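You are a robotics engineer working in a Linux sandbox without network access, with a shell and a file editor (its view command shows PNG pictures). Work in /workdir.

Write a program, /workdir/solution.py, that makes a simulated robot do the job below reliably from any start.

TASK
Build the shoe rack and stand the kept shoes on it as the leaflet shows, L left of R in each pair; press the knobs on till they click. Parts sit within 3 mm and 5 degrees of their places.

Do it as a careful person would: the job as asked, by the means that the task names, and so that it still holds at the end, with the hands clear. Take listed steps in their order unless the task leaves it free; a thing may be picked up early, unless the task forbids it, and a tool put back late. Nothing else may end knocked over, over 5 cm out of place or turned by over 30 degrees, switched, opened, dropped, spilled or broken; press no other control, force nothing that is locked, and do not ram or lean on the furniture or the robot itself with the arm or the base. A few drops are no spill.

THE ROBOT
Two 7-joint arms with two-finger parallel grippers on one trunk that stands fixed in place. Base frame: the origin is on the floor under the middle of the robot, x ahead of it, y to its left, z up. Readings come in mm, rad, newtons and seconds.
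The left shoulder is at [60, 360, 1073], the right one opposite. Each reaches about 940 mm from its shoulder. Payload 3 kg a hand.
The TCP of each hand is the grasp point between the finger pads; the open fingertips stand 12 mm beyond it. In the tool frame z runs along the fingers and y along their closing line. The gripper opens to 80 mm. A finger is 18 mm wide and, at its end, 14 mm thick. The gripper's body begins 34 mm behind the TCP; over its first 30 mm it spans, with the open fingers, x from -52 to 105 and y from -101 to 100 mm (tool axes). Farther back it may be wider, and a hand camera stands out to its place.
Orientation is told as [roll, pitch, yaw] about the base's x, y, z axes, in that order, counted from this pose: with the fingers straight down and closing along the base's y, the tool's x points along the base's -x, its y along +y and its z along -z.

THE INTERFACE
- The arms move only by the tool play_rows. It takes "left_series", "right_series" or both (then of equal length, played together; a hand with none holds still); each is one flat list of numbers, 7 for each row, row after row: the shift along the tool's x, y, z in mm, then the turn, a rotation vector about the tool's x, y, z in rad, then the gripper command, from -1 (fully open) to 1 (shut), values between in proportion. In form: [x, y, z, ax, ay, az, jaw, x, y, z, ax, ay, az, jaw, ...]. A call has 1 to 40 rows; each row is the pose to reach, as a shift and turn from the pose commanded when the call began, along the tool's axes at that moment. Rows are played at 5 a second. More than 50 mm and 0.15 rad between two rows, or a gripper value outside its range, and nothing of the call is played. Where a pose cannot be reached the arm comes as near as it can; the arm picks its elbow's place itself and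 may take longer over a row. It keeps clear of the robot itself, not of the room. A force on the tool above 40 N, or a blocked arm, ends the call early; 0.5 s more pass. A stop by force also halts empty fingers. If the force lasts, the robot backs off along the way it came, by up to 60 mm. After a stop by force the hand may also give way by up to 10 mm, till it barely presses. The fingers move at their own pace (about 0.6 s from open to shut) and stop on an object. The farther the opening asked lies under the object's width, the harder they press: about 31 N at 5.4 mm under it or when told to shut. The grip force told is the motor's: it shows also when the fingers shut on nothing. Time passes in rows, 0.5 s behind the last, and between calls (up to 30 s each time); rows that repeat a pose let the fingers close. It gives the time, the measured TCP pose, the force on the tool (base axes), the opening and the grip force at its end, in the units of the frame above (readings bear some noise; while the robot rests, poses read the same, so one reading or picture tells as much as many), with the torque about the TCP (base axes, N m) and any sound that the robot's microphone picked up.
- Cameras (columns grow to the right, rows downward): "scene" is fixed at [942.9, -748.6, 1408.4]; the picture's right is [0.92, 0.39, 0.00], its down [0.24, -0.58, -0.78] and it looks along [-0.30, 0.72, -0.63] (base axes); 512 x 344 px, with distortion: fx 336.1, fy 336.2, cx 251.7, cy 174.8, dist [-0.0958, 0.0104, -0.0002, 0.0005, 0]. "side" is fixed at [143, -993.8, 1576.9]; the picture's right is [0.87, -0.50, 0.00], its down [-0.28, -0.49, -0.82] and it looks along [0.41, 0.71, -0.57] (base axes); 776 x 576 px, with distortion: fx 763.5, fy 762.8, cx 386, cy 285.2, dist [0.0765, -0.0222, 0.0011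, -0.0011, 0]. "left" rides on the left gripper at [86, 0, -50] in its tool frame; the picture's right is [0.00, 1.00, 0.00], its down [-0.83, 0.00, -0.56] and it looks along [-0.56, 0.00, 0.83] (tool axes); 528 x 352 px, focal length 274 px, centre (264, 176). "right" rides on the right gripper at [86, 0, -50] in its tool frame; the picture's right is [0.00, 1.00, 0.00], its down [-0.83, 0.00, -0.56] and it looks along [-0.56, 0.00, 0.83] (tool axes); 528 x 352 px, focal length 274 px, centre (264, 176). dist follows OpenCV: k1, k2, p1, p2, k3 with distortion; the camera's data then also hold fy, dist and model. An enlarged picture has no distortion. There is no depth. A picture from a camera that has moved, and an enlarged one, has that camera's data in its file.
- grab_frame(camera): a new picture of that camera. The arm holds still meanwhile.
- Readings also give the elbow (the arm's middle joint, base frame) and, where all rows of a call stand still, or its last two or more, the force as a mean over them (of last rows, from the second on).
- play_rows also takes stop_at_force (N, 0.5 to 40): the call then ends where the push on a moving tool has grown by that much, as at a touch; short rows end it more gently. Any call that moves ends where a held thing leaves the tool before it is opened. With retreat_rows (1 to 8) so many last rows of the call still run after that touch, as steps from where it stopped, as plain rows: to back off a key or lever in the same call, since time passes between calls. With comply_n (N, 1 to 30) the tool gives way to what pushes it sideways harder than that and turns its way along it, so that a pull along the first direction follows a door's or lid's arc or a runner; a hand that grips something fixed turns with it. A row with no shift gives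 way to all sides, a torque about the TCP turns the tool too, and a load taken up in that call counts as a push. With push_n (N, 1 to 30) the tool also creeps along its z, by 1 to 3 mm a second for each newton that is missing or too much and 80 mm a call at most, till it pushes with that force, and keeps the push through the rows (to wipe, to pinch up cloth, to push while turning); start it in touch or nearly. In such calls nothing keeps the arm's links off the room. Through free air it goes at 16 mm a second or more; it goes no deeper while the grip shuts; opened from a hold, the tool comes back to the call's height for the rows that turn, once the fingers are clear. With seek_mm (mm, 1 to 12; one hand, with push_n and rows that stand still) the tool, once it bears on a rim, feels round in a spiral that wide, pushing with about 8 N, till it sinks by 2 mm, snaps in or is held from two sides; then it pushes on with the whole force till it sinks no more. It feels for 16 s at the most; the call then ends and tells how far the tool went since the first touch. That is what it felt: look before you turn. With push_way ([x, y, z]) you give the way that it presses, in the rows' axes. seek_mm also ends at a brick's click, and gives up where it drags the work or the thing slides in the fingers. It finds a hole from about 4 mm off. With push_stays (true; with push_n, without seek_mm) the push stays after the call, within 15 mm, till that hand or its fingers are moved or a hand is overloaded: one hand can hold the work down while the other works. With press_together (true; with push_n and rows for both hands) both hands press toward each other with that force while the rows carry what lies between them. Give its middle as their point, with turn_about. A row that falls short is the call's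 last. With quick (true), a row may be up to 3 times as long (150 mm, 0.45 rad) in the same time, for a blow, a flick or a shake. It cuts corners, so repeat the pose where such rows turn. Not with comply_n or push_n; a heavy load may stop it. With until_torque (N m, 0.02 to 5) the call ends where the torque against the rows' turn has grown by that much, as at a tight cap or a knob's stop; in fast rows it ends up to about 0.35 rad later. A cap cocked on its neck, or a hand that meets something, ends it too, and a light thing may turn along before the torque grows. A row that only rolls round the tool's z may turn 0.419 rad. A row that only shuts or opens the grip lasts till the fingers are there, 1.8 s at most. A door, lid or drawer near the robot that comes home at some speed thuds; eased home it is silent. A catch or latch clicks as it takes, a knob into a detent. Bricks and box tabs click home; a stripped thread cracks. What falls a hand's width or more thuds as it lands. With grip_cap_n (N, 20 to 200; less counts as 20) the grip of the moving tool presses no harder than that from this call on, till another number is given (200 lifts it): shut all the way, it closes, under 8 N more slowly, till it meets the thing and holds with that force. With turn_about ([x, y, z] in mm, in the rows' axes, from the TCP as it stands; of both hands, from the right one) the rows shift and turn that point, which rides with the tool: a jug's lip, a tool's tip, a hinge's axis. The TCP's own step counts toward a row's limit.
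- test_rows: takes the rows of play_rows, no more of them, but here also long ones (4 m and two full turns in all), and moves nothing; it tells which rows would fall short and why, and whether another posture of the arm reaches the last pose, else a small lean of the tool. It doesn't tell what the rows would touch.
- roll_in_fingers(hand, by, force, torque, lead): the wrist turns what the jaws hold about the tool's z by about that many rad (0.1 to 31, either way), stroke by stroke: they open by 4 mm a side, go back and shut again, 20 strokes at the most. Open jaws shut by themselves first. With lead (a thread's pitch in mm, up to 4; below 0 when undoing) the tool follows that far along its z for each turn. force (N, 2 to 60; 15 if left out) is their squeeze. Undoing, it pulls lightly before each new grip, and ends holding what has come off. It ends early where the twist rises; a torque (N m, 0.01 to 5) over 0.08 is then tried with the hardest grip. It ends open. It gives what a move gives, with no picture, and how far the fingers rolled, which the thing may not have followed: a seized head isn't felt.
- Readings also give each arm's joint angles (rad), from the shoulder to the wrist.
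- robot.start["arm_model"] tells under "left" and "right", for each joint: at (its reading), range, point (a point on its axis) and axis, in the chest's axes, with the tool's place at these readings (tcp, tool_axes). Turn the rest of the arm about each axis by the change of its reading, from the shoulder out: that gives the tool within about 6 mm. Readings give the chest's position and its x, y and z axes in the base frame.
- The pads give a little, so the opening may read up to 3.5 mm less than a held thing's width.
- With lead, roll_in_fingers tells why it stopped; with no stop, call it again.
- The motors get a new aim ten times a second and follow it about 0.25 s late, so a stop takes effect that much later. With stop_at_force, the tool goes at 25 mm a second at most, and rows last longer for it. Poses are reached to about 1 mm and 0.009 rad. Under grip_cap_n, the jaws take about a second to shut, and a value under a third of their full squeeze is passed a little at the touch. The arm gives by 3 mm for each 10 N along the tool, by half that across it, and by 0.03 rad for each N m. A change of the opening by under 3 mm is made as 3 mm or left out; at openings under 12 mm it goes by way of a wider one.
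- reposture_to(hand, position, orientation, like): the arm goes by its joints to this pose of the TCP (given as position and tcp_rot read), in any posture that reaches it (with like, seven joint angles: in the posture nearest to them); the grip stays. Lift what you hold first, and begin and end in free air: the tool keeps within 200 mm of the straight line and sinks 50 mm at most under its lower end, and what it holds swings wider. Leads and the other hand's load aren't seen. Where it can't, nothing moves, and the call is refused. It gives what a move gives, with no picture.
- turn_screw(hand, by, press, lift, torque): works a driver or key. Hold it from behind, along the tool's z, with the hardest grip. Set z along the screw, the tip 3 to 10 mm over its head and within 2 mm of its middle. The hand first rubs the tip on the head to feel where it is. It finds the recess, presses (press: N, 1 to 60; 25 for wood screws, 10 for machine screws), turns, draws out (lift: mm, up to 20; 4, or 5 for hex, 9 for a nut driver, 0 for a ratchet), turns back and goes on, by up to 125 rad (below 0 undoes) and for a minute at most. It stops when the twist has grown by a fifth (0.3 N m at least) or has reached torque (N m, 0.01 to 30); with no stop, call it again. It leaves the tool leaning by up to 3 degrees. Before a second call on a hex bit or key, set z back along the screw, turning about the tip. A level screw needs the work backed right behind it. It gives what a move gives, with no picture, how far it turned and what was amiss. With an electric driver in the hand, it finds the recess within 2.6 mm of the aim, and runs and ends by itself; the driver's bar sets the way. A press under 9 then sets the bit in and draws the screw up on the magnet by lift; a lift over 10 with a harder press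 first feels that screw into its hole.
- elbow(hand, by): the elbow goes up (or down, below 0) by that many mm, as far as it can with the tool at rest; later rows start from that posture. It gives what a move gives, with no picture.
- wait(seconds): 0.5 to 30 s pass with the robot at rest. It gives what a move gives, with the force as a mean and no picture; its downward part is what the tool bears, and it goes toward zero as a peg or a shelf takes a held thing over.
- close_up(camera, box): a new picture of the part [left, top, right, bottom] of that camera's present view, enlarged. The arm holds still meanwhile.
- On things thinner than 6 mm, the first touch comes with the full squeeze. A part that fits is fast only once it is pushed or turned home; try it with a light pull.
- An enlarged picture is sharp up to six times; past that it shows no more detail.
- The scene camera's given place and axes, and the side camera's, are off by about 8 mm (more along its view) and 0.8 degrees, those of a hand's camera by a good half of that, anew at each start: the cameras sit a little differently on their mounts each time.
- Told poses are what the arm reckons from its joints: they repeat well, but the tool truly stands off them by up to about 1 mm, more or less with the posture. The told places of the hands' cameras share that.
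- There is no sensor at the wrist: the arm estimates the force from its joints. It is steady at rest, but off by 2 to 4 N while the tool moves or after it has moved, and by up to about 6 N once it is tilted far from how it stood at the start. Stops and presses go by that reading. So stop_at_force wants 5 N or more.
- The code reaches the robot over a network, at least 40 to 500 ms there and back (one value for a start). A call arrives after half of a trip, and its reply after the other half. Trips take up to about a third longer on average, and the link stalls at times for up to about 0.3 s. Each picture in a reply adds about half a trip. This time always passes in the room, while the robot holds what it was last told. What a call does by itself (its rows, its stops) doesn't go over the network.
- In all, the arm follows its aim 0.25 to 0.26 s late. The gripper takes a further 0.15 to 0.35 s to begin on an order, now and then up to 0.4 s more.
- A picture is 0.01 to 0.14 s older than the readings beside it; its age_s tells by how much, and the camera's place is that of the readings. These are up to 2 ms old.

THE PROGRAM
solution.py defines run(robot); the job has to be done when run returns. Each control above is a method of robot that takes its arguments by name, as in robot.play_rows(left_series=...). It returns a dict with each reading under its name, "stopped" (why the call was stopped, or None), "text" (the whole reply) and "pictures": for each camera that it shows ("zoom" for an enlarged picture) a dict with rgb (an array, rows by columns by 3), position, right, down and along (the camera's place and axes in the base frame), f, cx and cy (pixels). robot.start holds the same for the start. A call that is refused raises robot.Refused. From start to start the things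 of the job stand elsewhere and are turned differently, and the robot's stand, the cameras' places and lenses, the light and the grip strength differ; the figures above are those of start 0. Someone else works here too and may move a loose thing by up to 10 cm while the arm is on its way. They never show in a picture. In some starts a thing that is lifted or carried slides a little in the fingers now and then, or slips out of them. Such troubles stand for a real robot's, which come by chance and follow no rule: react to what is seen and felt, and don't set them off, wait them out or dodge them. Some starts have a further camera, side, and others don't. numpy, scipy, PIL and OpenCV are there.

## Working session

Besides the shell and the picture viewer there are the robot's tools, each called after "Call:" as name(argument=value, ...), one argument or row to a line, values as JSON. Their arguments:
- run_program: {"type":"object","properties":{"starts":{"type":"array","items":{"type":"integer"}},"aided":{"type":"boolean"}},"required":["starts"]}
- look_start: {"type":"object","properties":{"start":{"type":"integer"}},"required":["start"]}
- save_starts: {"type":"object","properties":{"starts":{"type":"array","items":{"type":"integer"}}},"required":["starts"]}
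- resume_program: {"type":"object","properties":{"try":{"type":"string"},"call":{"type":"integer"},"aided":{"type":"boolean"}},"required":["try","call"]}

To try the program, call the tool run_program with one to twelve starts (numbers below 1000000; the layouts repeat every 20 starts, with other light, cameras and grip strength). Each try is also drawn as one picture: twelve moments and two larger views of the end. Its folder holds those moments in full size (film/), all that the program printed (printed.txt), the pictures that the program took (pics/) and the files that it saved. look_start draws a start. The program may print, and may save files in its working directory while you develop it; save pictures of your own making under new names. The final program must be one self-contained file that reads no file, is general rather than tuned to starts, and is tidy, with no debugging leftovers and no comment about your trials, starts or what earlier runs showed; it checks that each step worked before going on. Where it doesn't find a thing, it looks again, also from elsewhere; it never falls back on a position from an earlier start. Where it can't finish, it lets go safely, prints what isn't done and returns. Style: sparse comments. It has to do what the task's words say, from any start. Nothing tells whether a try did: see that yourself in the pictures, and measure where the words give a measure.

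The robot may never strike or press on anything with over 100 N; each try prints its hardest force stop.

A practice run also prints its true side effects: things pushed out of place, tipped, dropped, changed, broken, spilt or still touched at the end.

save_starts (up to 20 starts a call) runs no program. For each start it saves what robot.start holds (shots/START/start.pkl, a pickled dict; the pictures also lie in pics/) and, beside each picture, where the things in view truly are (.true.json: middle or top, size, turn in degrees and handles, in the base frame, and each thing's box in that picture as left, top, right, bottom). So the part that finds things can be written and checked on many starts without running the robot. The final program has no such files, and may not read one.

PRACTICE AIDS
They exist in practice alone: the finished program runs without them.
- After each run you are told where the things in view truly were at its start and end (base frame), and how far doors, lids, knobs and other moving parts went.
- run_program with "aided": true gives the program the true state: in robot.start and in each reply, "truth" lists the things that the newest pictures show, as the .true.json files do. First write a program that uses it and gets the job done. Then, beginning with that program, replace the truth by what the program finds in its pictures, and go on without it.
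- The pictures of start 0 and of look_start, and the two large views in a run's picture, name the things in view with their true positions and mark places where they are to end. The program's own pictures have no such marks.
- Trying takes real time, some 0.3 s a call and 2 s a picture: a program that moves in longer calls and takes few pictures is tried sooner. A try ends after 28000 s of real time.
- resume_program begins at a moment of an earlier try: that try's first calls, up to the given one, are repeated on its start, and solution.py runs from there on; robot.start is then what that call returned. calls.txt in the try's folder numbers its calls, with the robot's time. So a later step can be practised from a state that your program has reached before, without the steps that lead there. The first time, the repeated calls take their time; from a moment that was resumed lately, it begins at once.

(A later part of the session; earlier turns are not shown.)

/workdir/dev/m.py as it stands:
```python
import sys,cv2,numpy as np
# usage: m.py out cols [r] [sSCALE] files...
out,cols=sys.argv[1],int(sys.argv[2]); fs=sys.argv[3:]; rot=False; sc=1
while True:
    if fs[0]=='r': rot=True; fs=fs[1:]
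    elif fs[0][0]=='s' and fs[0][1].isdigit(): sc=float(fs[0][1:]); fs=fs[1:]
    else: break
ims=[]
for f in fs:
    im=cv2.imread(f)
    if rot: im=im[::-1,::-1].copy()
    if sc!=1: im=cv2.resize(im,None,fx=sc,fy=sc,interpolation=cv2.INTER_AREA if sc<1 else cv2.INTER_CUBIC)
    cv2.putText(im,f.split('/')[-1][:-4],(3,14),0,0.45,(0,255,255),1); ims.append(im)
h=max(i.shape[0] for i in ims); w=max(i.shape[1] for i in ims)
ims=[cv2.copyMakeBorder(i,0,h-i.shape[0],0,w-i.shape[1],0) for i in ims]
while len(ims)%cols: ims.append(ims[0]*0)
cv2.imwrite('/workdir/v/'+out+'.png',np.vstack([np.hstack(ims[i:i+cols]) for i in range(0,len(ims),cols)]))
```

Call:
run_program(
  starts=[50,54,48,49,52,53,51,57,43,41,46,58],
  aided=true,
)

```text
start 50: the program ran to its end; ended at 1273 s after 601 calls; force stops 0; side effects: none; picture: runs/041_start50/film.png
truly, at the start (base frame, mm): shoe rack base middle [705.0, 48.0, 757.0], turned -90.0 degrees; slatted rack shelf middle [648.0, 498.0, 751.0], turned -15.0 degrees; rack post middle [560.0, 262.0, 823.0], turned -88.0 degrees; rack post middle [635.0, 264.0, 823.0], turned -88.0 degrees; rack post middle [710.0, 266.0, 823.0], turned -88.0 degrees; rack post middle [785.0, 268.0, 823.0], turned -88.0 degrees; toddler boot middle [739.0, -353.0, 784.0], turned -86.0 degrees; toddler boot middle [577.0, -186.0, 784.0], turned -93.0 degrees; toddler strap shoe middle [577.0, -270.0, 767.0], turned -87.0 degrees; toddler strap shoe middle [739.0, -186.0, 767.0], turned -92.0 degrees; toddler trainer middle [577.0, -353.0, 774.0], turned -94.0 degrees; toddler trainer middle [739.0, -269.0, 774.0], turned -88.0 degrees; rack knob middle [529.0, 84.0, 756.0], turned 92.0 degrees; rack knob middle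 [531.0, 30.0, 756.0], turned 92.0 degrees; rack knob middle [532.0, -24.0, 756.0], turned 92.0 degrees; rack knob middle [534.0, -78.0, 756.0], turned 92.0 degrees
truly, at the end (base frame, mm): shoe rack base middle [705.0, 48.0, 757.0], turned -90.0 degrees; slatted rack shelf middle [704.0, 48.0, 890.0], turned -1.0 degrees; rack post middle [772.0, -100.0, 835.0], turned -91.0 degrees; rack post middle [774.0, 194.0, 835.0], turned 180.0 degrees; rack post middle [636.0, -99.0, 835.0], turned 179.0 degrees; rack post middle [638.0, 195.0, 835.0], turned -90.0 degrees; toddler boot middle [704.0, 78.0, 801.0], turned -90.0 degrees; toddler boot middle [705.0, 16.0, 801.0], turned -91.0 degrees; toddler strap shoe middle [705.0, 146.0, 911.0], turned -90.0 degrees; toddler strap shoe middle [706.0, 83.0, 911.0], turned -89.0 degrees; toddler trainer middle [704.0, 12.0, 918.0], turned -90.0 degrees; toddler trainer middle [703.0, -51.0, 918.0], turned -91.0 degrees; rack knob middle [636.0, -99.0, 914.0], turned 30.0 degrees; rack knob middle [774.0, 194.0, 914.0], turned 62.0 degrees; rack knob middle [772.0, -100.0, 914.0], turned 123.0 degrees; rack knob middle [638.0, 195.0, 914.0], turned 22.0 degrees

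start 54: the program ran to its end; ended at 1490 s after 650 calls; force stops 0; side effects: none; picture: runs/041_start54/film.png
truly, at the start (base frame, mm): shoe rack base middle [604.0, 9.0, 757.0], turned -92.0 degrees; slatted rack shelf middle [554.0, 446.0, 751.0], turned 3.0 degrees; rack post middle [465.0, 237.0, 823.0], turned -93.0 degrees; rack post middle [539.0, 233.0, 823.0], turned -93.0 degrees; rack post middle [614.0, 230.0, 823.0], turned -93.0 degrees; rack post middle [689.0, 226.0, 823.0], turned -93.0 degrees; toddler boot middle [636.0, -401.0, 784.0], turned -84.0 degrees; toddler boot middle [468.0, -240.0, 784.0], turned -91.0 degrees; toddler strap shoe middle [471.0, -324.0, 767.0], turned -85.0 degrees; toddler strap shoe middle [630.0, -234.0, 767.0], turned -90.0 degrees; toddler trainer middle [474.0, -407.0, 774.0], turned -92.0 degrees; toddler trainer middle [633.0, -317.0, 774.0], turned -86.0 degrees; rack knob middle [444.0, 60.0, 756.0], turned 82.0 degrees; rack knob middle [436.0, 7.0, 756.0], turned 82.0 degrees; rack knob middle [429.0, -47.0, 756.0], turned 82.0 degrees; rack knob middle [421.0, -100.0, 756.0], turned 82.0 degrees
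truly, at the end (base frame, mm): shoe rack base middle [604.0, 9.0, 757.0], turned -92.0 degrees; slatted rack shelf middle [604.0, 9.0, 890.0], turned -2.0 degrees; rack post middle [666.0, -140.0, 835.0], turned 178.0 degrees; rack post middle [678.0, 153.0, 835.0], turned 178.0 degrees; rack post middle [530.0, -135.0, 835.0], turned 178.0 degrees; rack post middle [542.0, 158.0, 835.0], turned -91.0 degrees; toddler boot middle [605.0, 41.0, 801.0], turned -92.0 degrees; toddler boot middle [603.0, -24.0, 801.0], turned -93.0 degrees; toddler strap shoe middle [608.0, 108.0, 911.0], turned -92.0 degrees; toddler strap shoe middle [605.0, 44.0, 911.0], turned -92.0 degrees; toddler trainer middle [603.0, -27.0, 918.0], turned -92.0 degrees; toddler trainer middle [599.0, -90.0, 918.0], turned -92.0 degrees; rack knob middle [530.0, -135.0, 914.0], turned 30.0 degrees; rack knob middle [678.0, 153.0, 914.0], turned 50.0 degrees; rack knob middle [666.0, -140.0, 914.0], turned 109.0 degrees; rack knob middle [542.0, 158.0, 914.0], turned 53.0 degrees

start 48: the program ran to its end; ended at 1437 s after 638 calls; force stops 0; side effects: none; picture: runs/041_start48/film.png
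truly, at the start (base frame, mm): shoe rack base middle [712.0, 105.0, 757.0], turned -84.0 degrees; slatted rack shelf middle [677.0, 522.0, 751.0], turned 105.0 degrees; rack post middle [532.0, 326.0, 823.0], turned -89.0 degrees; rack post middle [607.0, 327.0, 823.0], turned -89.0 degrees; rack post middle [682.0, 328.0, 823.0], turned -89.0 degrees; rack post middle [757.0, 329.0, 823.0], turned -89.0 degrees; toddler boot middle [739.0, -303.0, 784.0], turned -86.0 degrees; toddler boot middle [577.0, -136.0, 784.0], turned -93.0 degrees; toddler strap shoe middle [577.0, -220.0, 767.0], turned -87.0 degrees; toddler strap shoe middle [739.0, -136.0, 767.0], turned -92.0 degrees; toddler trainer middle [577.0, -303.0, 774.0], turned -94.0 degrees; toddler trainer middle [739.0, -219.0, 774.0], turned -88.0 degrees; rack knob middle [529.0, 146.0, 756.0], turned 87.0 degrees; rack knob middle [526.0, 92.0, 756.0], turned 87.0 degrees; rack knob middle [524.0, 38.0, 756.0], turned 87.0 degrees; rack knob middle [521.0, -16.0, 756.0], turned 87.0 degrees
truly, at the end (base frame, mm): shoe rack base middle [712.0, 105.0, 757.0], turned -84.0 degrees; slatted rack shelf middle [712.0, 105.0, 890.0], turned 7.0 degrees; rack post middle [796.0, -34.0, 835.0], turned -83.0 degrees; rack post middle [763.0, 259.0, 835.0], turned -174.0 degrees; rack post middle [661.0, -49.0, 835.0], turned -174.0 degrees; rack post middle [628.0, 243.0, 835.0], turned -83.0 degrees; toddler boot middle [708.0, 135.0, 801.0], turned -83.0 degrees; toddler boot middle [716.0, 73.0, 801.0], turned -84.0 degrees; toddler strap shoe middle [701.0, 203.0, 911.0], turned -84.0 degrees; toddler strap shoe middle [707.0, 140.0, 911.0], turned -83.0 degrees; toddler trainer middle [716.0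, 70.0, 918.0], turned -83.0 degrees; toddler trainer middle [724.0, 7.0, 918.0], turned -84.0 degrees; rack knob middle [661.0, -49.0, 914.0], turned 38.0 degrees; rack knob middle [763.0, 259.0, 914.0], turned 95.0 degrees; rack knob middle [796.0, -34.0, 914.0], turned 43.0 degrees; rack knob middle [628.0, 243.0, 914.0], turned 82.0 degrees

start 49: the program ran to its end; ended at 1494 s after 653 calls; force stops 0; side effects: none; picture: runs/041_start49/film.png
truly, at the start (base frame, mm): shoe rack base middle [705.0, 58.0, 757.0], turned -96.0 degrees; slatted rack shelf middle [610.0, 502.0, 751.0], turned 29.0 degrees; rack post middle [552.0, 276.0, 823.0], turned -90.0 degrees; rack post middle [627.0, 276.0, 823.0], turned -90.0 degrees; rack post middle [702.0, 276.0, 823.0], turned -90.0 degrees; rack post middle [777.0, 275.0, 823.0], turned -90.0 degrees; toddler boot middle [738.0, -353.0, 784.0], turned -88.0 degrees; toddler boot middle [582.0, -181.0, 784.0], turned -95.0 degrees; toddler strap shoe middle [579.0, -264.0, 767.0], turned -89.0 degrees; toddler strap shoe middle [744.0, -186.0, 767.0], turned -94.0 degrees; toddler trainer middle [576.0, -347.0, 774.0], turned -96.0 degrees; toddler trainer middle [741.0, -269.0, 774.0], turned -90.0 degrees; rack knob middle [517.0, 110.0, 756.0], turned 87.0 degrees; rack knob middle [515.0, 56.0, 756.0], turned 87.0 degrees; rack knob middle [512.0, 2.0, 756.0], turned 87.0 degrees; rack knob middle [509.0, -52.0, 756.0], turned 87.0 degrees
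truly, at the end (base frame, mm): shoe rack base middle [705.0, 58.0, 757.0], turned -96.0 degrees; slatted rack shelf middle [705.0, 59.0, 890.0], turned -6.0 degrees; rack post middle [757.0, -95.0, 835.0], turned -97.0 degrees; rack post middle [789.0, 197.0, 835.0], turned 174.0 degrees; rack post middle [654.0, 212.0, 835.0], turned -96.0 degrees; rack post middle [622.0, -80.0, 835.0], turned -97.0 degrees; toddler boot middle [709.0, 89.0, 801.0], turned -96.0 degrees; toddler boot middle [703.0, 27.0, 801.0], turned -96.0 degrees; toddler strap shoe middle [717.0, 155.0, 911.0], turned -96.0 degrees; toddler strap shoe middle [709.0, 92.0, 911.0], turned -96.0 degrees; toddler trainer middle [700.0, 22.0, 918.0], turned -95.0 degrees; toddler trainer middle [694.0, -39.0, 918.0], turned -96.0 degrees; rack knob middle [622.0, -80.0, 914.0], turned 52.0 degrees; rack knob middle [789.0, 197.0, 914.0], turned 82.0 degrees; rack knob middle [757.0, -95.0, 914.0], turned 90.0 degrees; rack knob middle [654.0, 212.0, 914.0], turned 116.0 degrees

start 52: the program ran to its end; ended at 1457 s after 618 calls; force stops 0; side effects: none; picture: runs/041_start52/film.png
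truly, at the start (base frame, mm): shoe rack base middle [663.0, 106.0, 757.0], turned -85.0 degrees; slatted rack shelf middle [542.0, 541.0, 751.0], turned -165.0 degrees; rack post middle [494.0, 319.0, 823.0], turned -89.0 degrees; rack post middle [569.0, 319.0, 823.0], turned -89.0 degrees; rack post middle [644.0, 320.0, 823.0], turned -89.0 degrees; rack post middle [719.0, 321.0, 823.0], turned -89.0 degrees; toddler boot middle [695.0, -294.0, 784.0], turned -84.0 degrees; toddler boot middle [526.0, -134.0, 784.0], turned -91.0 degrees; toddler strap shoe middle [530.0, -218.0, 767.0], turned -85.0 degrees; toddler strap shoe middle [688.0, -127.0, 767.0], turned -90.0 degrees; toddler trainer middle [533.0, -301.0, 774.0], turned -92.0 degrees; toddler trainer middle [691.0, -210.0, 774.0], turned -86.0 degrees; rack knob middle [494.0, 145.0, 756.0], turned 82.0 degrees; rack knob middle [486.0, 92.0, 756.0], turned 82.0 degrees; rack knob middle [478.0, 38.0, 756.0], turned 82.0 degrees; rack knob middle [470.0, -15.0, 756.0], turned 82.0 degrees
truly, at the end (base frame, mm): shoe rack base middle [663.0, 106.0, 757.0], turned -85.0 degrees; slatted rack shelf middle [663.0, 106.0, 890.0], turned -175.0 degrees; rack post middle [744.0, -34.0, 835.0], turned -174.0 degrees; rack post middle [718.0, 258.0, 835.0], turned -175.0 degrees; rack post middle [609.0, -47.0, 835.0], turned -175.0 degrees; rack post middle [582.0, 246.0, 835.0], turned -85.0 degrees; toddler boot middle [660.0, 137.0, 801.0], turned -85.0 degrees; toddler boot middle [665.0, 74.0, 801.0], turned -85.0 degrees; toddler strap shoe middle [655.0, 203.0, 911.0], turned -85.0 degrees; toddler strap shoe middle [660.0, 140.0, 911.0], turned -84.0 degrees; toddler trainer middle [667.0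, 71.0, 918.0], turned -85.0 degrees; toddler trainer middle [672.0, 8.0, 918.0], turned -85.0 degrees; rack knob middle [718.0, 258.0, 914.0], turned 149.0 degrees; rack knob middle [744.0, -34.0, 914.0], turned 53.0 degrees; rack knob middle [609.0, -47.0, 914.0], turned 81.0 degrees; white power plug middle [469.0, -593.0, 758.0], turned 0.0 degrees

start 53: the program ran to its end; ended at 1506 s after 632 calls; force stops 0; side effects: none; picture: runs/041_start53/film.png
truly, at the start (base frame, mm): shoe rack base middle [703.0, 109.0, 757.0], turned -94.0 degrees; slatted rack shelf middle [699.0, 513.0, 751.0], turned -86.0 degrees; rack post middle [559.0, 325.0, 823.0], turned -92.0 degrees; rack post middle [634.0, 323.0, 823.0], turned -92.0 degrees; rack post middle [709.0, 320.0, 823.0], turned -92.0 degrees; rack post middle [784.0, 318.0, 823.0], turned -92.0 degrees; toddler boot middle [727.0, -303.0, 784.0], turned -85.0 degrees; toddler boot middle [563.0, -139.0, 784.0], turned -92.0 degrees; toddler strap shoe middle [564.0, -223.0, 767.0], turned -86.0 degrees; toddler strap shoe middle [725.0, -136.0, 767.0], turned -91.0 degrees; toddler trainer middle [565.0, -306.0, 774.0], turned -93.0 degrees; toddler trainer middle [726.0, -219.0, 774.0], turned -87.0 degrees; rack knob middle [523.0, 181.0, 756.0], turned 87.0 degrees; rack knob middle [520.0, 127.0, 756.0], turned 87.0 degrees; rack knob middle [518.0, 73.0, 756.0], turned 87.0 degrees; rack knob middle [515.0, 19.0, 756.0], turned 87.0 degrees
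truly, at the end (base frame, mm): shoe rack base middle [703.0, 109.0, 757.0], turned -94.0 degrees; slatted rack shelf middle [703.0, 109.0, 890.0], turned 176.0 degrees; rack post middle [760.0, -42.0, 835.0], turned -94.0 degrees; rack post middle [783.0, 250.0, 835.0], turned 176.0 degrees; rack post middle [625.0, -33.0, 835.0], turned 176.0 degrees; rack post middle [647.0, 260.0, 835.0], turned -95.0 degrees; toddler boot middle [705.0, 140.0, 801.0], turned -93.0 degrees; toddler boot middle [701.0, 77.0, 801.0], turned -95.0 degrees; toddler strap shoe middle [711.0, 207.0, 911.0], turned -94.0 degrees; toddler strap shoe middle [706.0, 144.0, 911.0], turned -94.0 degrees; toddler trainer middle [702.0, 74.0, 918.0], turned -94.0 degrees; toddler trainer middle [696.0, 12.0, 918.0], turned -94.0 degrees; rack knob middle [625.0, -33.0, 914.0], turned 28.0 degrees; rack knob middle [783.0, 250.0, 914.0], turned 79.0 degrees; rack knob middle [760.0, -42.0, 914.0], turned 113.0 degrees; rack knob middle [647.0, 260.0, 914.0], turned 81.0 degrees

start 51: the program ran to its end; ended at 1461 s after 631 calls; force stops 0; side effects: none; picture: runs/041_start51/film.png
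truly, at the start (base frame, mm): shoe rack base middle [623.0, -57.0, 757.0], turned -96.0 degrees; slatted rack shelf middle [578.0, 340.0, 751.0], turned 98.0 degrees; rack post middle [439.0, 183.0, 823.0], turned -88.0 degrees; rack post middle [513.0, 186.0, 823.0], turned -88.0 degrees; rack post middle [588.0, 189.0, 823.0], turned -88.0 degrees; rack post middle [663.0, 192.0, 823.0], turned -88.0 degrees; toddler boot middle [626.0, -457.0, 784.0], turned -86.0 degrees; toddler boot middle [465.0, -289.0, 784.0], turned -93.0 degrees; toddler strap shoe middle [464.0, -373.0, 767.0], turned -87.0 degrees; toddler strap shoe middle [627.0, -290.0, 767.0], turned -92.0 degrees; toddler trainer middle [464.0, -456.0, 774.0], turned -94.0 degrees; toddler trainer middle [626.0, -373.0, 774.0], turned -88.0 degrees; rack knob middle [434.0, 15.0, 756.0], turned 88.0 degrees; rack knob middle [432.0, -39.0, 756.0], turned 88.0 degrees; rack knob middle [430.0, -93.0, 756.0], turned 88.0 degrees; rack knob middle [429.0, -147.0, 756.0], turned 88.0 degrees
truly, at the end (base frame, mm): shoe rack base middle [623.0, -57.0, 757.0], turned -96.0 degrees; slatted rack shelf middle [622.0, -57.0, 890.0], turned -6.0 degrees; rack post middle [676.0, -210.0, 835.0], turned -96.0 degrees; rack post middle [705.0, 83.0, 835.0], turned -95.0 degrees; rack post middle [541.0, -197.0, 835.0], turned 174.0 degrees; rack post middle [570.0, 96.0, 835.0], turned -96.0 degrees; toddler boot middle [626.0, -27.0, 801.0], turned -95.0 degrees; toddler boot middle [620.0, -88.0, 801.0], turned -96.0 degrees; toddler strap shoe middle [634.0, 40.0, 911.0], turned -96.0 degrees; toddler strap shoe middle [626.0, -22.0, 911.0], turned -95.0 degrees; toddler trainer middle [619.0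, -93.0, 918.0], turned -95.0 degrees; toddler trainer middle [613.0, -156.0, 918.0], turned -96.0 degrees; rack knob middle [541.0, -197.0, 914.0], turned 83.0 degrees; rack knob middle [705.0, 83.0, 914.0], turned 125.0 degrees; rack knob middle [676.0, -210.0, 914.0], turned 22.0 degrees; rack knob middle [570.0, 95.0, 914.0], turned 126.0 degrees

start 57: the program ran to its end; ended at 1488 s after 685 calls; force stops 0; side effects: none; picture: runs/041_start57/film.png
truly, at the start (base frame, mm): shoe rack base middle [558.0, -1.0, 757.0], turned -86.0 degrees; slatted rack shelf middle [517.0, 445.0, 751.0], turned -47.0 degrees; rack post middle [409.0, 216.0, 823.0], turned -86.0 degrees; rack post middle [484.0, 221.0, 823.0], turned -86.0 degrees; rack post middle [559.0, 226.0, 823.0], turned -86.0 degrees; rack post middle [634.0, 231.0, 823.0], turned -86.0 degrees; toddler boot middle [565.0, -401.0, 784.0], turned -86.0 degrees; toddler boot middle [404.0, -234.0, 784.0], turned -93.0 degrees; toddler strap shoe middle [403.0, -317.0, 767.0], turned -87.0 degrees; toddler strap shoe middle [566.0, -234.0, 767.0], turned -92.0 degrees; toddler trainer middle [403.0, -401.0, 774.0], turned -94.0 degrees; toddler trainer middle [565.0, -317.0, 774.0], turned -88.0 degrees; rack knob middle [378.0, 90.0, 756.0], turned 96.0 degrees; rack knob middle [384.0, 36.0, 756.0], turned 96.0 degrees; rack knob middle [390.0, -17.0, 756.0], turned 96.0 degrees; rack knob middle [396.0, -71.0, 756.0], turned 96.0 degrees
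truly, at the end (base frame, mm): shoe rack base middle [558.0, -1.0, 757.0], turned -86.0 degrees; slatted rack shelf middle [558.0, -1.0, 890.0], turned -177.0 degrees; rack post middle [635.0, -143.0, 835.0], turned -87.0 degrees; rack post middle [617.0, 150.0, 835.0], turned -176.0 degrees; rack post middle [499.0, -152.0, 835.0], turned -177.0 degrees; rack post middle [481.0, 142.0, 835.0], turned -87.0 degrees; toddler boot middle [555.0, 31.0, 801.0], turned -86.0 degrees; toddler boot middle [558.0, -33.0, 801.0], turned -86.0 degrees; toddler strap shoe middle [551.0, 97.0, 911.0], turned -87.0 degrees; toddler strap shoe middle [555.0, 36.0, 911.0], turned -86.0 degrees; toddler trainer middle [561.0, -37.0, 918.0], turned -89.0 degrees; toddler trainer middle [564.0, -99.0, 918.0], turned -86.0 degrees; rack knob middle [499.0, -152.0, 914.0], turned 44.0 degrees; rack knob middle [617.0, 150.0, 914.0], turned 67.0 degrees; rack knob middle [635.0, -143.0, 914.0], turned 125.0 degrees; rack knob middle [481.0, 142.0, 914.0], turned 43.0 degrees

start 43: the program ran to its end; ended at 1227 s after 585 calls; force stops 0; side effects: none; picture: runs/041_start43/film.png
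truly, at the start (base frame, mm): shoe rack base middle [653.0, -47.0, 757.0], turned -92.0 degrees; slatted rack shelf middle [693.0, 367.0, 751.0], turned -95.0 degrees; rack post middle [498.0, 185.0, 823.0], turned -93.0 degrees; rack post middle [573.0, 182.0, 823.0], turned -93.0 degrees; rack post middle [648.0, 178.0, 823.0], turned -93.0 degrees; rack post middle [723.0, 175.0, 823.0], turned -93.0 degrees; toddler boot middle [691.0, -458.0, 784.0], turned -88.0 degrees; toddler boot middle [535.0, -285.0, 784.0], turned -95.0 degrees; toddler strap shoe middle [532.0, -369.0, 767.0], turned -89.0 degrees; toddler strap shoe middle [697.0, -291.0, 767.0], turned -94.0 degrees; toddler trainer middle [529.0, -452.0, 774.0], turned -96.0 degrees; toddler trainer middle [694.0, -374.0, 774.0], turned -90.0 degrees; rack knob middle [468.0, 7.0, 756.0], turned 98.0 degrees; rack knob middle [476.0, -46.0, 756.0], turned 98.0 degrees; rack knob middle [483.0, -100.0, 756.0], turned 98.0 degrees; rack knob middle [490.0, -153.0, 756.0], turned 98.0 degrees
truly, at the end (base frame, mm): shoe rack base middle [653.0, -47.0, 757.0], turned -92.0 degrees; slatted rack shelf middle [652.0, -48.0, 890.0], turned 177.0 degrees; rack post middle [715.0, -197.0, 835.0], turned -93.0 degrees; rack post middle [727.0, 97.0, 835.0], turned 178.0 degrees; rack post middle [579.0, -191.0, 835.0], turned 177.0 degrees; rack post middle [591.0, 103.0, 835.0], turned -92.0 degrees; toddler boot middle [652.0, -16.0, 801.0], turned -92.0 degrees; toddler boot middle [650.0, -79.0, 801.0], turned -92.0 degrees; toddler strap shoe middle [657.0, 52.0, 911.0], turned -92.0 degrees; toddler strap shoe middle [655.0, -13.0, 911.0], turned -92.0 degrees; toddler trainer middle [652.0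, -83.0, 918.0], turned -92.0 degrees; toddler trainer middle [648.0, -145.0, 918.0], turned -92.0 degrees; rack knob middle [579.0, -191.0, 914.0], turned 29.0 degrees; rack knob middle [727.0, 97.0, 914.0], turned 62.0 degrees; rack knob middle [715.0, -197.0, 914.0], turned 127.0 degrees; rack knob middle [591.0, 103.0, 914.0], turned 162.0 degrees

start 41: the program ran to its end; ended at 1321 s after 588 calls; force stops 0; side effects: none; picture: runs/041_start41/film.png
truly, at the start (base frame, mm): shoe rack base middle [656.0, 51.0, 757.0], turned -90.0 degrees; slatted rack shelf middle [629.0, 494.0, 751.0], turned 124.0 degrees; rack post middle [487.0, 262.0, 823.0], turned -89.0 degrees; rack post middle [562.0, 263.0, 823.0], turned -89.0 degrees; rack post middle [637.0, 265.0, 823.0], turned -89.0 degrees; rack post middle [712.0, 267.0, 823.0], turned -89.0 degrees; toddler boot middle [685.0, -346.0, 784.0], turned -86.0 degrees; toddler boot middle [523.0, -179.0, 784.0], turned -93.0 degrees; toddler strap shoe middle [523.0, -263.0, 767.0], turned -87.0 degrees; toddler strap shoe middle [685.0, -179.0, 767.0], turned -92.0 degrees; toddler trainer middle [523.0, -346.0, 774.0], turned -94.0 degrees; toddler trainer middle [685.0, -262.0, 774.0], turned -88.0 degrees; rack knob middle [499.0, 97.0, 756.0], turned 81.0 degrees; rack knob middle [491.0, 44.0, 756.0], turned 81.0 degrees; rack knob middle [483.0, -10.0, 756.0], turned 81.0 degrees; rack knob middle [475.0, -63.0, 756.0], turned 81.0 degrees
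truly, at the end (base frame, mm): shoe rack base middle [656.0, 51.0, 757.0], turned -90.0 degrees; slatted rack shelf middle [656.0, 51.0, 890.0], turned 1.0 degrees; rack post middle [725.0, -95.0, 835.0], turned -89.0 degrees; rack post middle [724.0, 199.0, 835.0], turned -180.0 degrees; rack post middle [589.0, -96.0, 835.0], turned -180.0 degrees; rack post middle [587.0, 198.0, 835.0], turned -90.0 degrees; toddler boot middle [656.0, 83.0, 801.0], turned -89.0 degrees; toddler boot middle [657.0, 20.0, 801.0], turned -90.0 degrees; toddler strap shoe middle [656.0, 149.0, 911.0], turned -89.0 degrees; toddler strap shoe middle [657.0, 87.0, 911.0], turned -89.0 degrees; toddler trainer middle [658.0, 17.0, 918.0], turned -90.0 degrees; toddler trainer middle [658.0, -46.0, 918.0], turned -90.0 degrees; rack knob middle [589.0, -96.0, 914.0], turned 12.0 degrees; rack knob middle [724.0, 199.0, 914.0], turned 48.0 degrees; rack knob middle [725.0, -95.0, 914.0], turned 114.0 degrees; rack knob middle [587.0, 198.0, 914.0], turned 84.0 degrees

start 46: the program ran to its end; ended at 1324 s after 601 calls; force stops 0; side effects: none; picture: runs/041_start46/film.png
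truly, at the start (base frame, mm): shoe rack base middle [586.0, 100.0, 757.0], turned -91.0 degrees; slatted rack shelf middle [521.0, 493.0, 751.0], turned -100.0 degrees; rack post middle [417.0, 333.0, 823.0], turned -94.0 degrees; rack post middle [492.0, 329.0, 823.0], turned -94.0 degrees; rack post middle [567.0, 324.0, 823.0], turned -94.0 degrees; rack post middle [642.0, 320.0, 823.0], turned -94.0 degrees; toddler boot middle [587.0, -299.0, 784.0], turned -88.0 degrees; toddler boot middle [430.0, -127.0, 784.0], turned -95.0 degrees; toddler strap shoe middle [427.0, -211.0, 767.0], turned -89.0 degrees; toddler strap shoe middle [592.0, -132.0, 767.0], turned -94.0 degrees; toddler trainer middle [425.0, -294.0, 774.0], turned -96.0 degrees; toddler trainer middle [589.0, -215.0, 774.0], turned -90.0 degrees; rack knob middle [430.0, 200.0, 756.0], turned 81.0 degrees; rack knob middle [422.0, 146.0, 756.0], turned 81.0 degrees; rack knob middle [414.0, 93.0, 756.0], turned 81.0 degrees; rack knob middle [405.0, 40.0, 756.0], turned 81.0 degrees
truly, at the end (base frame, mm): shoe rack base middle [586.0, 100.0, 757.0], turned -91.0 degrees; slatted rack shelf middle [585.0, 100.0, 890.0], turned 179.0 degrees; rack post middle [651.0, -48.0, 835.0], turned 179.0 degrees; rack post middle [657.0, 246.0, 835.0], turned 179.0 degrees; rack post middle [515.0, -46.0, 835.0], turned 178.0 degrees; rack post middle [521.0, 248.0, 835.0], turned -91.0 degrees; toddler boot middle [585.0, 132.0, 801.0], turned -90.0 degrees; toddler boot middle [584.0, 69.0, 801.0], turned -91.0 degrees; toddler strap shoe middle [588.0, 198.0, 911.0], turned -91.0 degrees; toddler strap shoe middle [587.0, 136.0, 911.0], turned -91.0 degrees; toddler trainer middle [586.0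, 64.0, 918.0], turned -94.0 degrees; toddler trainer middle [583.0, 3.0, 918.0], turned -91.0 degrees; rack knob middle [515.0, -46.0, 914.0], turned -10.0 degrees; rack knob middle [657.0, 246.0, 914.0], turned 51.0 degrees; rack knob middle [651.0, -48.0, 914.0], turned 23.0 degrees; rack knob middle [521.0, 248.0, 914.0], turned 54.0 degrees

start 58: the program ran to its end; ended at 1471 s after 631 calls; force stops 0; side effects: none; picture: runs/041_start58/film.png
truly, at the start (base frame, mm): shoe rack base middle [556.0, 103.0, 757.0], turned -89.0 degrees; slatted rack shelf middle [574.0, 486.0, 751.0], turned -86.0 degrees; rack post middle [414.0, 328.0, 823.0], turned -90.0 degrees; rack post middle [489.0, 328.0, 823.0], turned -90.0 degrees; rack post middle [564.0, 328.0, 823.0], turned -90.0 degrees; rack post middle [639.0, 328.0, 823.0], turned -90.0 degrees; toddler boot middle [577.0, -294.0, 784.0], turned -87.0 degrees; toddler boot middle [417.0, -125.0, 784.0], turned -94.0 degrees; toddler strap shoe middle [416.0, -209.0, 767.0], turned -88.0 degrees; toddler strap shoe middle [579.0, -127.0, 767.0], turned -93.0 degrees; toddler trainer middle [415.0, -292.0, 774.0], turned -95.0 degrees; toddler trainer middle [578.0, -210.0, 774.0], turned -89.0 degrees; rack knob middle [408.0, 194.0, 756.0], turned 86.0 degrees; rack knob middle [405.0, 140.0, 756.0], turned 86.0 degrees; rack knob middle [401.0, 87.0, 756.0], turned 86.0 degrees; rack knob middle [398.0, 33.0, 756.0], turned 86.0 degrees
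truly, at the end (base frame, mm): shoe rack base middle [556.0, 103.0, 757.0], turned -89.0 degrees; slatted rack shelf middle [556.0, 103.0, 890.0], turned -179.0 degrees; rack post middle [626.0, -44.0, 835.0], turned -179.0 degrees; rack post middle [622.0, 251.0, 835.0], turned -179.0 degrees; rack post middle [490.0, -45.0, 835.0], turned -179.0 degrees; rack post middle [486.0, 249.0, 835.0], turned -89.0 degrees; toddler boot middle [555.0, 133.0, 801.0], turned -89.0 degrees; toddler boot middle [555.0, 71.0, 801.0], turned -90.0 degrees; toddler strap shoe middle [555.0, 202.0, 911.0], turned -90.0 degrees; toddler strap shoe middle [555.0, 138.0, 911.0], turned -89.0 degrees; toddler trainer middle [556.0, 67.0, 918.0], turned -89.0 degrees; toddler trainer middle [557.0, 4.0, 918.0], turned -89.0 degrees; rack knob middle [622.0, 251.0, 914.0], turned 54.0 degrees; rack knob middle [486.0, 249.0, 914.0], turned 20.0 degrees; rack knob middle [626.0, -44.0, 914.0], turned -15.0 degrees; rack knob middle [490.0, -45.0, 914.0], turned 114.0 degrees
```

```bash
cd /workdir; python dev/acc.py 041 | cut -c1-200; dev/pr 041 | sed -e 's/[0-9]* DROP [^;]*; [0-9]* held thing left tool;/D/g' | cut -c1-400; ls runs/041_start52/film | tail -3; ls runs/041_start52/*.png | tail -3
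```

```text
041_start41  1.0, 0.5, 0|  0.0, 0.5, 1|  1.0, 0.5, 1|  0.0,-0.5, 1|  2.0, 1.5, 0|  2.0, 1.5, 0|
041_start43 -1.9,-0.6, 0| -2.1,-0.6, 0|  0.8,-1.5, 0|  0.5, 0.6, 0|  0.3,-0.5, 0| -1.6, 0.4, 0|
041_start46 -1.5, 0.5, 0| -1.6, 0.5, 1|  0.4, 0.5, 0|  0.3,-0.5, 0|  0.6,-0.5,-3| -1.3, 1.5, 0|
041_start48  0.6,-0.7, 0| -0.8,-1.2, 1| -1.3,-0.2, 1| -0.7, 0.1, 0|  0.3, 0.3, 1|  1.7,-0.2, 0|
041_start49  1.3, 0.5, 0|  0.7,-0.3, 0|  0.4,-1.3, 0|  1.8,-0.8, 0| -1.2,-0.8, 1| -0.8, 0.9, 0|
041_start50  0.0,-0.5,-1| -1.0,-1.5, 0|  1.0,-0.5, 1|  0.0,-0.5, 0| -1.0,-0.5, 0| -2.0,-0.5,-1|
041_start51  0.3, 0.4, 0| -0.2,-1.4, 1| -0.7,-0.4, 1|  0.8,-0.9, 0| -0.2,-0.7, 1|  0.4,-1.0, 0|
041_start52 -0.8,-0.6, 0| -0.3,-0.4, 0| -0.0,-1.4, 1|  0.5,-1.2, 0|  0.9, 0.3, 0|  0.4, 0.1, 0|
041_start53  0.2,-0.6,-1| -0.2,-0.4, 1|  0.6,-0.4, 0|  1.1,-0.2, 0|  1.4, 0.5, 0| -0.2, 1.2, 0|
041_start54  0.2,-1.5,-1| -0.1, 0.5, 0| -0.2,-0.5, 0|  0.5, 0.6, 0|  0.3,-0.5, 0| -1.5,-0.6, 0|
041_start57 -2.2,-0.4, 0| -0.8, 0.6, 0| -0.4, 1.6, 0| -0.1,-0.3,-1|  0.5,-0.6,-3| -0.9, 0.3, 0|
041_start58 -1.6,-0.5,-1| -0.5,-1.5, 0| -0.4,-0.5, 0|  0.7, 0.5,-1| -0.6,-0.5, 0| -0.7,-0.5, 0|
boot-31.5 [-0.37, -0.3, -0.33] [1.13, 0.59, 0.47] 2.3
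boot31.5 [-0.56, -0.42, 0.42] [0.72, 0.79, 0.49] 2.2
strap shoe35.5 [0.09, -0.32, 0.42] [0.69, 0.84, 0.49] 1.7
strap shoe98.5 [0.46, -0.25, -0.08] [0.62, 0.56, 0.49] 2.0
trainer-35.5 [0.27, -0.18, -0.25] [0.91, 0.66, 1.3] 2.5
trainer-98.5 [-0.38, 0.25, -0.08] [1.23, 0.82, 0.28] 2.5
41: D D D D D D D D D D D D D D D
43: D D D D D D D D D D D D D D D
46: D D 102 boot R is not where it was; D D D D D D D D D D D D 535 OUT; D
48: D D D D D D D D D D D 424 fingers missed knob; D D D D
49: D D D D D D D D D D D D D D D
50: D D D D D 174 rack's corner is not where it was; D D D D D D 400 knob is not where it was; D D D D
51: D D D D 155 rack's corner is not where it was; D D D D D D D D D D D
52: D D D D D D D D D 374 knob is not where it was; D D D D D D
53: D D D D D D D 264 shelf is not where it was; D D D D D D D D
54: D D D D D D D D D D D D D D D
57: D D D D D 178 rack's corner is not where it was;++ D D D D D D D D D 606 OUT;+ D
58: D D D D D D D D D 334 knob is not where it was; D 383 fingers met something over knob; D D D D D
09_1051s.png
10_1300s.png
11_1457s.png
runs/041_start52/v166_sight-view.png
runs/041_start52/v167_watch_rack-view.png
runs/041_start52/v168_inspect-view.png
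```

View /workdir/runs/041_start52/v167_watch_rack-view.png

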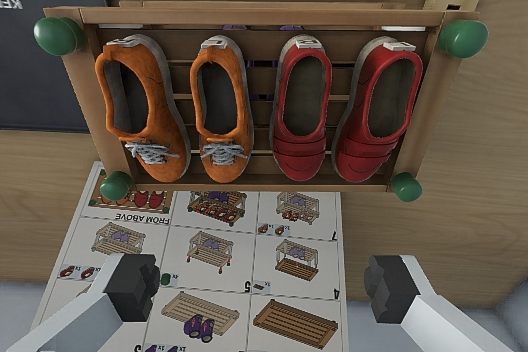

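```bash
cd /workdir && dev/lg 041_start57 172 215 | cut -c1-170 | head -50; ls runs/041_start57 | grep line_up | grep png | head -8
```

```text
 172 PRINT DROP post [16. 226.9 25.6] 8.4 None
 172 PRINT Trouble: the held thing left the tool
 173 recover-jaws left [561.0, 226.8, 906.3] [0. 0. 3.] F [-0.7, 0.4, 1.1] w 8.4 31.1 t375 el [185 308 1369]
 176 fit180 line_up-rack [56] s0.65 [-0.9 0.3 -0.] [0. 0. 0.] err [0.3 0.6] z -0.3 yaw -0.4 tilt 0.0/0
 178 fit181 rack [57] s0.99 [-0.2 -0.3 0.4] [0.1 -0.1 -0.] err [1. 0.1] z 0.2 yaw -0.4 tilt 0.1/0
 178 PRINT Trouble: the rack's corner is not where it was
 179 recover-jaws left [527.3, -2.7, 1004.6] [-0. 0. 4.] F [-0.4, 0.9, -0.7] w 8.4 30.9 t392 el [163 262 1366]
 181 fit182 line_up-rack [58] s0.65 [-0.6 0.3 -0.] [0. 0. -0.] err [0.4 0.3] z -0.3 yaw -0.4 tilt 0.0/0
 183 fit183 rack [59] s0.97 [0.1 0.2 0.2] [0.1 -0.1 0.] err [1.1 0.2] z -0.1 yaw -0.4 tilt 0.2/0
 183 PRINT Trouble: the rack's corner is not where it was
 184 recover-jaws left [527.5, -2.7, 1004.8] [-0. 0. 3.] F [-0.4, 0.4, 0.2] w 8.4 30.4 t406 el [164 263 1365]
 186 fit184 line_up-rack [60] s0.56 [-0.6 0. -0.] [-0. 0. 0.] err [0.5 0.2] z -0.3 yaw -0.3 tilt 0.0/0
 188 fit185 rack [61] s0.97 [0.1 -0.2 0.1] [0.1 -0. -0.] err [1.3 0.1] z -0.2 yaw -0.4 tilt 0.1/0
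 188 PRINT Trouble: the rack's corner is not where it was
 189 recover-jaws left [527.4, -2.5, 1004.4] [0. 0. 3.] F [-0.2, 0.8, 0.3] w 8.4 31.1 t419 el [164 262 1366]
 191 fit186 line_up-rack [62] s0.73 [-1.1 0.3 0.] [0. 0. -0.] err [0.1 0.3] z -0.2 yaw -0.4 tilt 0.0/0
 192 fit187 attempt-fit_post post [62, 63] s0.59 [-0.1 -0. 0.1] [0.3 0.9 1.3] err [0.7 -1.3] z 25.9 yaw 1.1 tilt 1.0/0
 192 fit188 attempt-fit_post post [62, 63] s0.58 [-0.1 -0. 0.] [0.2 0.9 0.8] err [0.7 -1.3] z 21.9 yaw 0.5 tilt 1.0/0
 192 fit189 attempt-fit_post post [62, 63] s0.54 [-0.1 -0. 0.] [0.2 0.8 0.6] err [0.7 -1.3] z 17.9 yaw 0.3 tilt 0.9/0
 192 fit190 attempt-fit_post post [62, 63] s0.53 [-0.1 -0. 0.] [0.2 0.8 0.5] err [0.7 -1.3] z 13.9 yaw 0.3 tilt 0.9/0
 192 fit191 attempt-fit_post post [62, 63] s0.87 [-0.2 -0.1 -8.7] [0.2 0.8 -0.4] err [0.5 -1.1] z 1.1 yaw -0.6 tilt 0.9/0
 192 fit192 attempt-fit_post post [62, 63] s0.88 [-0.2 -0.1 -5.2] [0.2 0.7 -0.4] err [0.5 -1.2] z 0.7 yaw -0.6 tilt 0.8/0
 192 fit193 attempt-fit_post post [62, 63] s0.98 [-0.6 0. -3.8] [0.2 0.1 0.3] err [0.7 -1.6] z -1.9 yaw 0.1 tilt 0.2/0
 194 lower-feel left [499.5, -154.1, 918.5] [-0. 0. -87.] F [0.1, 0.1, 3.0] w 8.4 30.7 t430 el [211 179 1299]
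 198 fit194 rack [64] s0.98 [1. -0.3 0.2] [0.1 -0.2 0.] err [1.2 0.1] z -0.1 yaw -0.4 tilt 0.2/0
 198 fit195 attempt-inspect boot L [64] s0.70 [-0.3 1.2 -0.] [0. 0. 0.3] err [1.7 0.5] z 0.0 yaw -0.0 tilt 0.2/0
 198 fit196 attempt-inspect boot R [64] s0.70 [-1.5 -0.6 0.1] [-0. -0. -0.5] err [1.6 -0.1] z 0.0 yaw -0.8 tilt 0.2/0
 200 fit197 attempt-sight post [65] s1.00 [-2. -1.6 -0.2] [-0. -0.1 -1.4] err [0.7 0.2] z -0.6 yaw -0.4 tilt 0.1/0
 200 fit198 attempt-sight post [65] s1.00 [0.1 -0.1 -0.1] [-0. -0.1 0.3] err [0.8 0.1] z -0.7 yaw -0.1 tilt 0.2/0
 202 fit199 attempt-sight post [65, 66] s1.00 [-0.2 -0. -0.1] [-0.1 -0.1 -0.4] err [0.5 0.2] z -0.7 yaw -0.8 tilt 0.2/0
 202 fit200 attempt-sight post [66] s1.00 [-0.1 -0. -0.1] [-0. -0.1 0.5] err [0.3 0.2] z -0.9 yaw -0.3 tilt 0.2/0
 205 take-feel left [635.0, 230.8, 867.8] [-0. 0. -87.] F [0.1, 0.6, 1.1] w 33.8 0.0 t456 el [249 282 1326]
 206 take-jaws left [635.1, 230.7, 868.0] [-0. -0. -87.] F [0.6, -0.5, 0.8] w 17.1 30.9 t458 el [249 278 1327]
 209 PRINT DROP post [89.7 227.8 24.3] 8.7 None
 209 PRINT Trouble: the held thing left the tool
 210 recover-jaws left [634.4, 231.3, 905.7] [-0. 0. -87.] F [-0.2, 0.3, 0.2] w 8.7 31.1 t464 el [231 288 1341]
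 213 fit201 line_up-rack [67] s0.78 [-0. 0.7 0.] [0. 0. -0.] err [1.1 0.7] z -0.2 yaw -0.4 tilt 0.0/0
 214 fit202 attempt-fit_post post [67, 68] s0.60 [0. -0. 0.] [-0.1 -0.2 0.4] err [0.4 -0.9] z 22.4 yaw -0.1 tilt 0.4/0
 214 fit203 attempt-fit_post post [67, 68] s0.60 [0. -0. 0.] [-0.1 -0.2 0.5] err [0.4 -0.9] z 18.4 yaw -0.1 tilt 0.4/0
 214 fit204 attempt-fit_post post [67, 68] s0.56 [0. -0. -0.6] [-0.1 -0.2 0.6] err [0.4 -0.9] z 13.7 yaw 0.1 tilt 0.3/0
 214 fit205 attempt-fit_post post [67, 68] s0.67 [0. 0.2 -6.5] [-0.1 -0.1 3.1] err [0.7 -0.8] z 3.9 yaw 2.6 tilt 0.3/0
 214 fit206 attempt-fit_post post [67, 68] s1.00 [-0.1 -0.1 -7.] [-0.1 0.2 0.4] err [0.3 -0.4] z -0.7 yaw -0.2 tilt 0.2/0
v046_line_up-view.png
v051_line_up-view.png
v056_line_up-view.png
v058_line_up-view.png
v060_line_up-view.png
v062_line_up-view.png
v067_line_up-view.png
v102_line_up-view.png
```

```bash
cd /workdir && python dev/m.py a 2 runs/041_start57/v051_line_up-view.png runs/041_start57/v056_line_up-view.png runs/041_start57/v060_line_up-view.png runs/041_start57/v062_line_up-view.png; grep -h "line_up-rack" runs/041_start*/log.txt runs/040_start*/log.txt | head -2; for r in runs/041_start* runs/040_start*; do dev/lg $(basename $r) 0 999 line_up-rack | awk '{print $5}' | tr '\n' ' '; echo; done
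```

```text
(no output)
```

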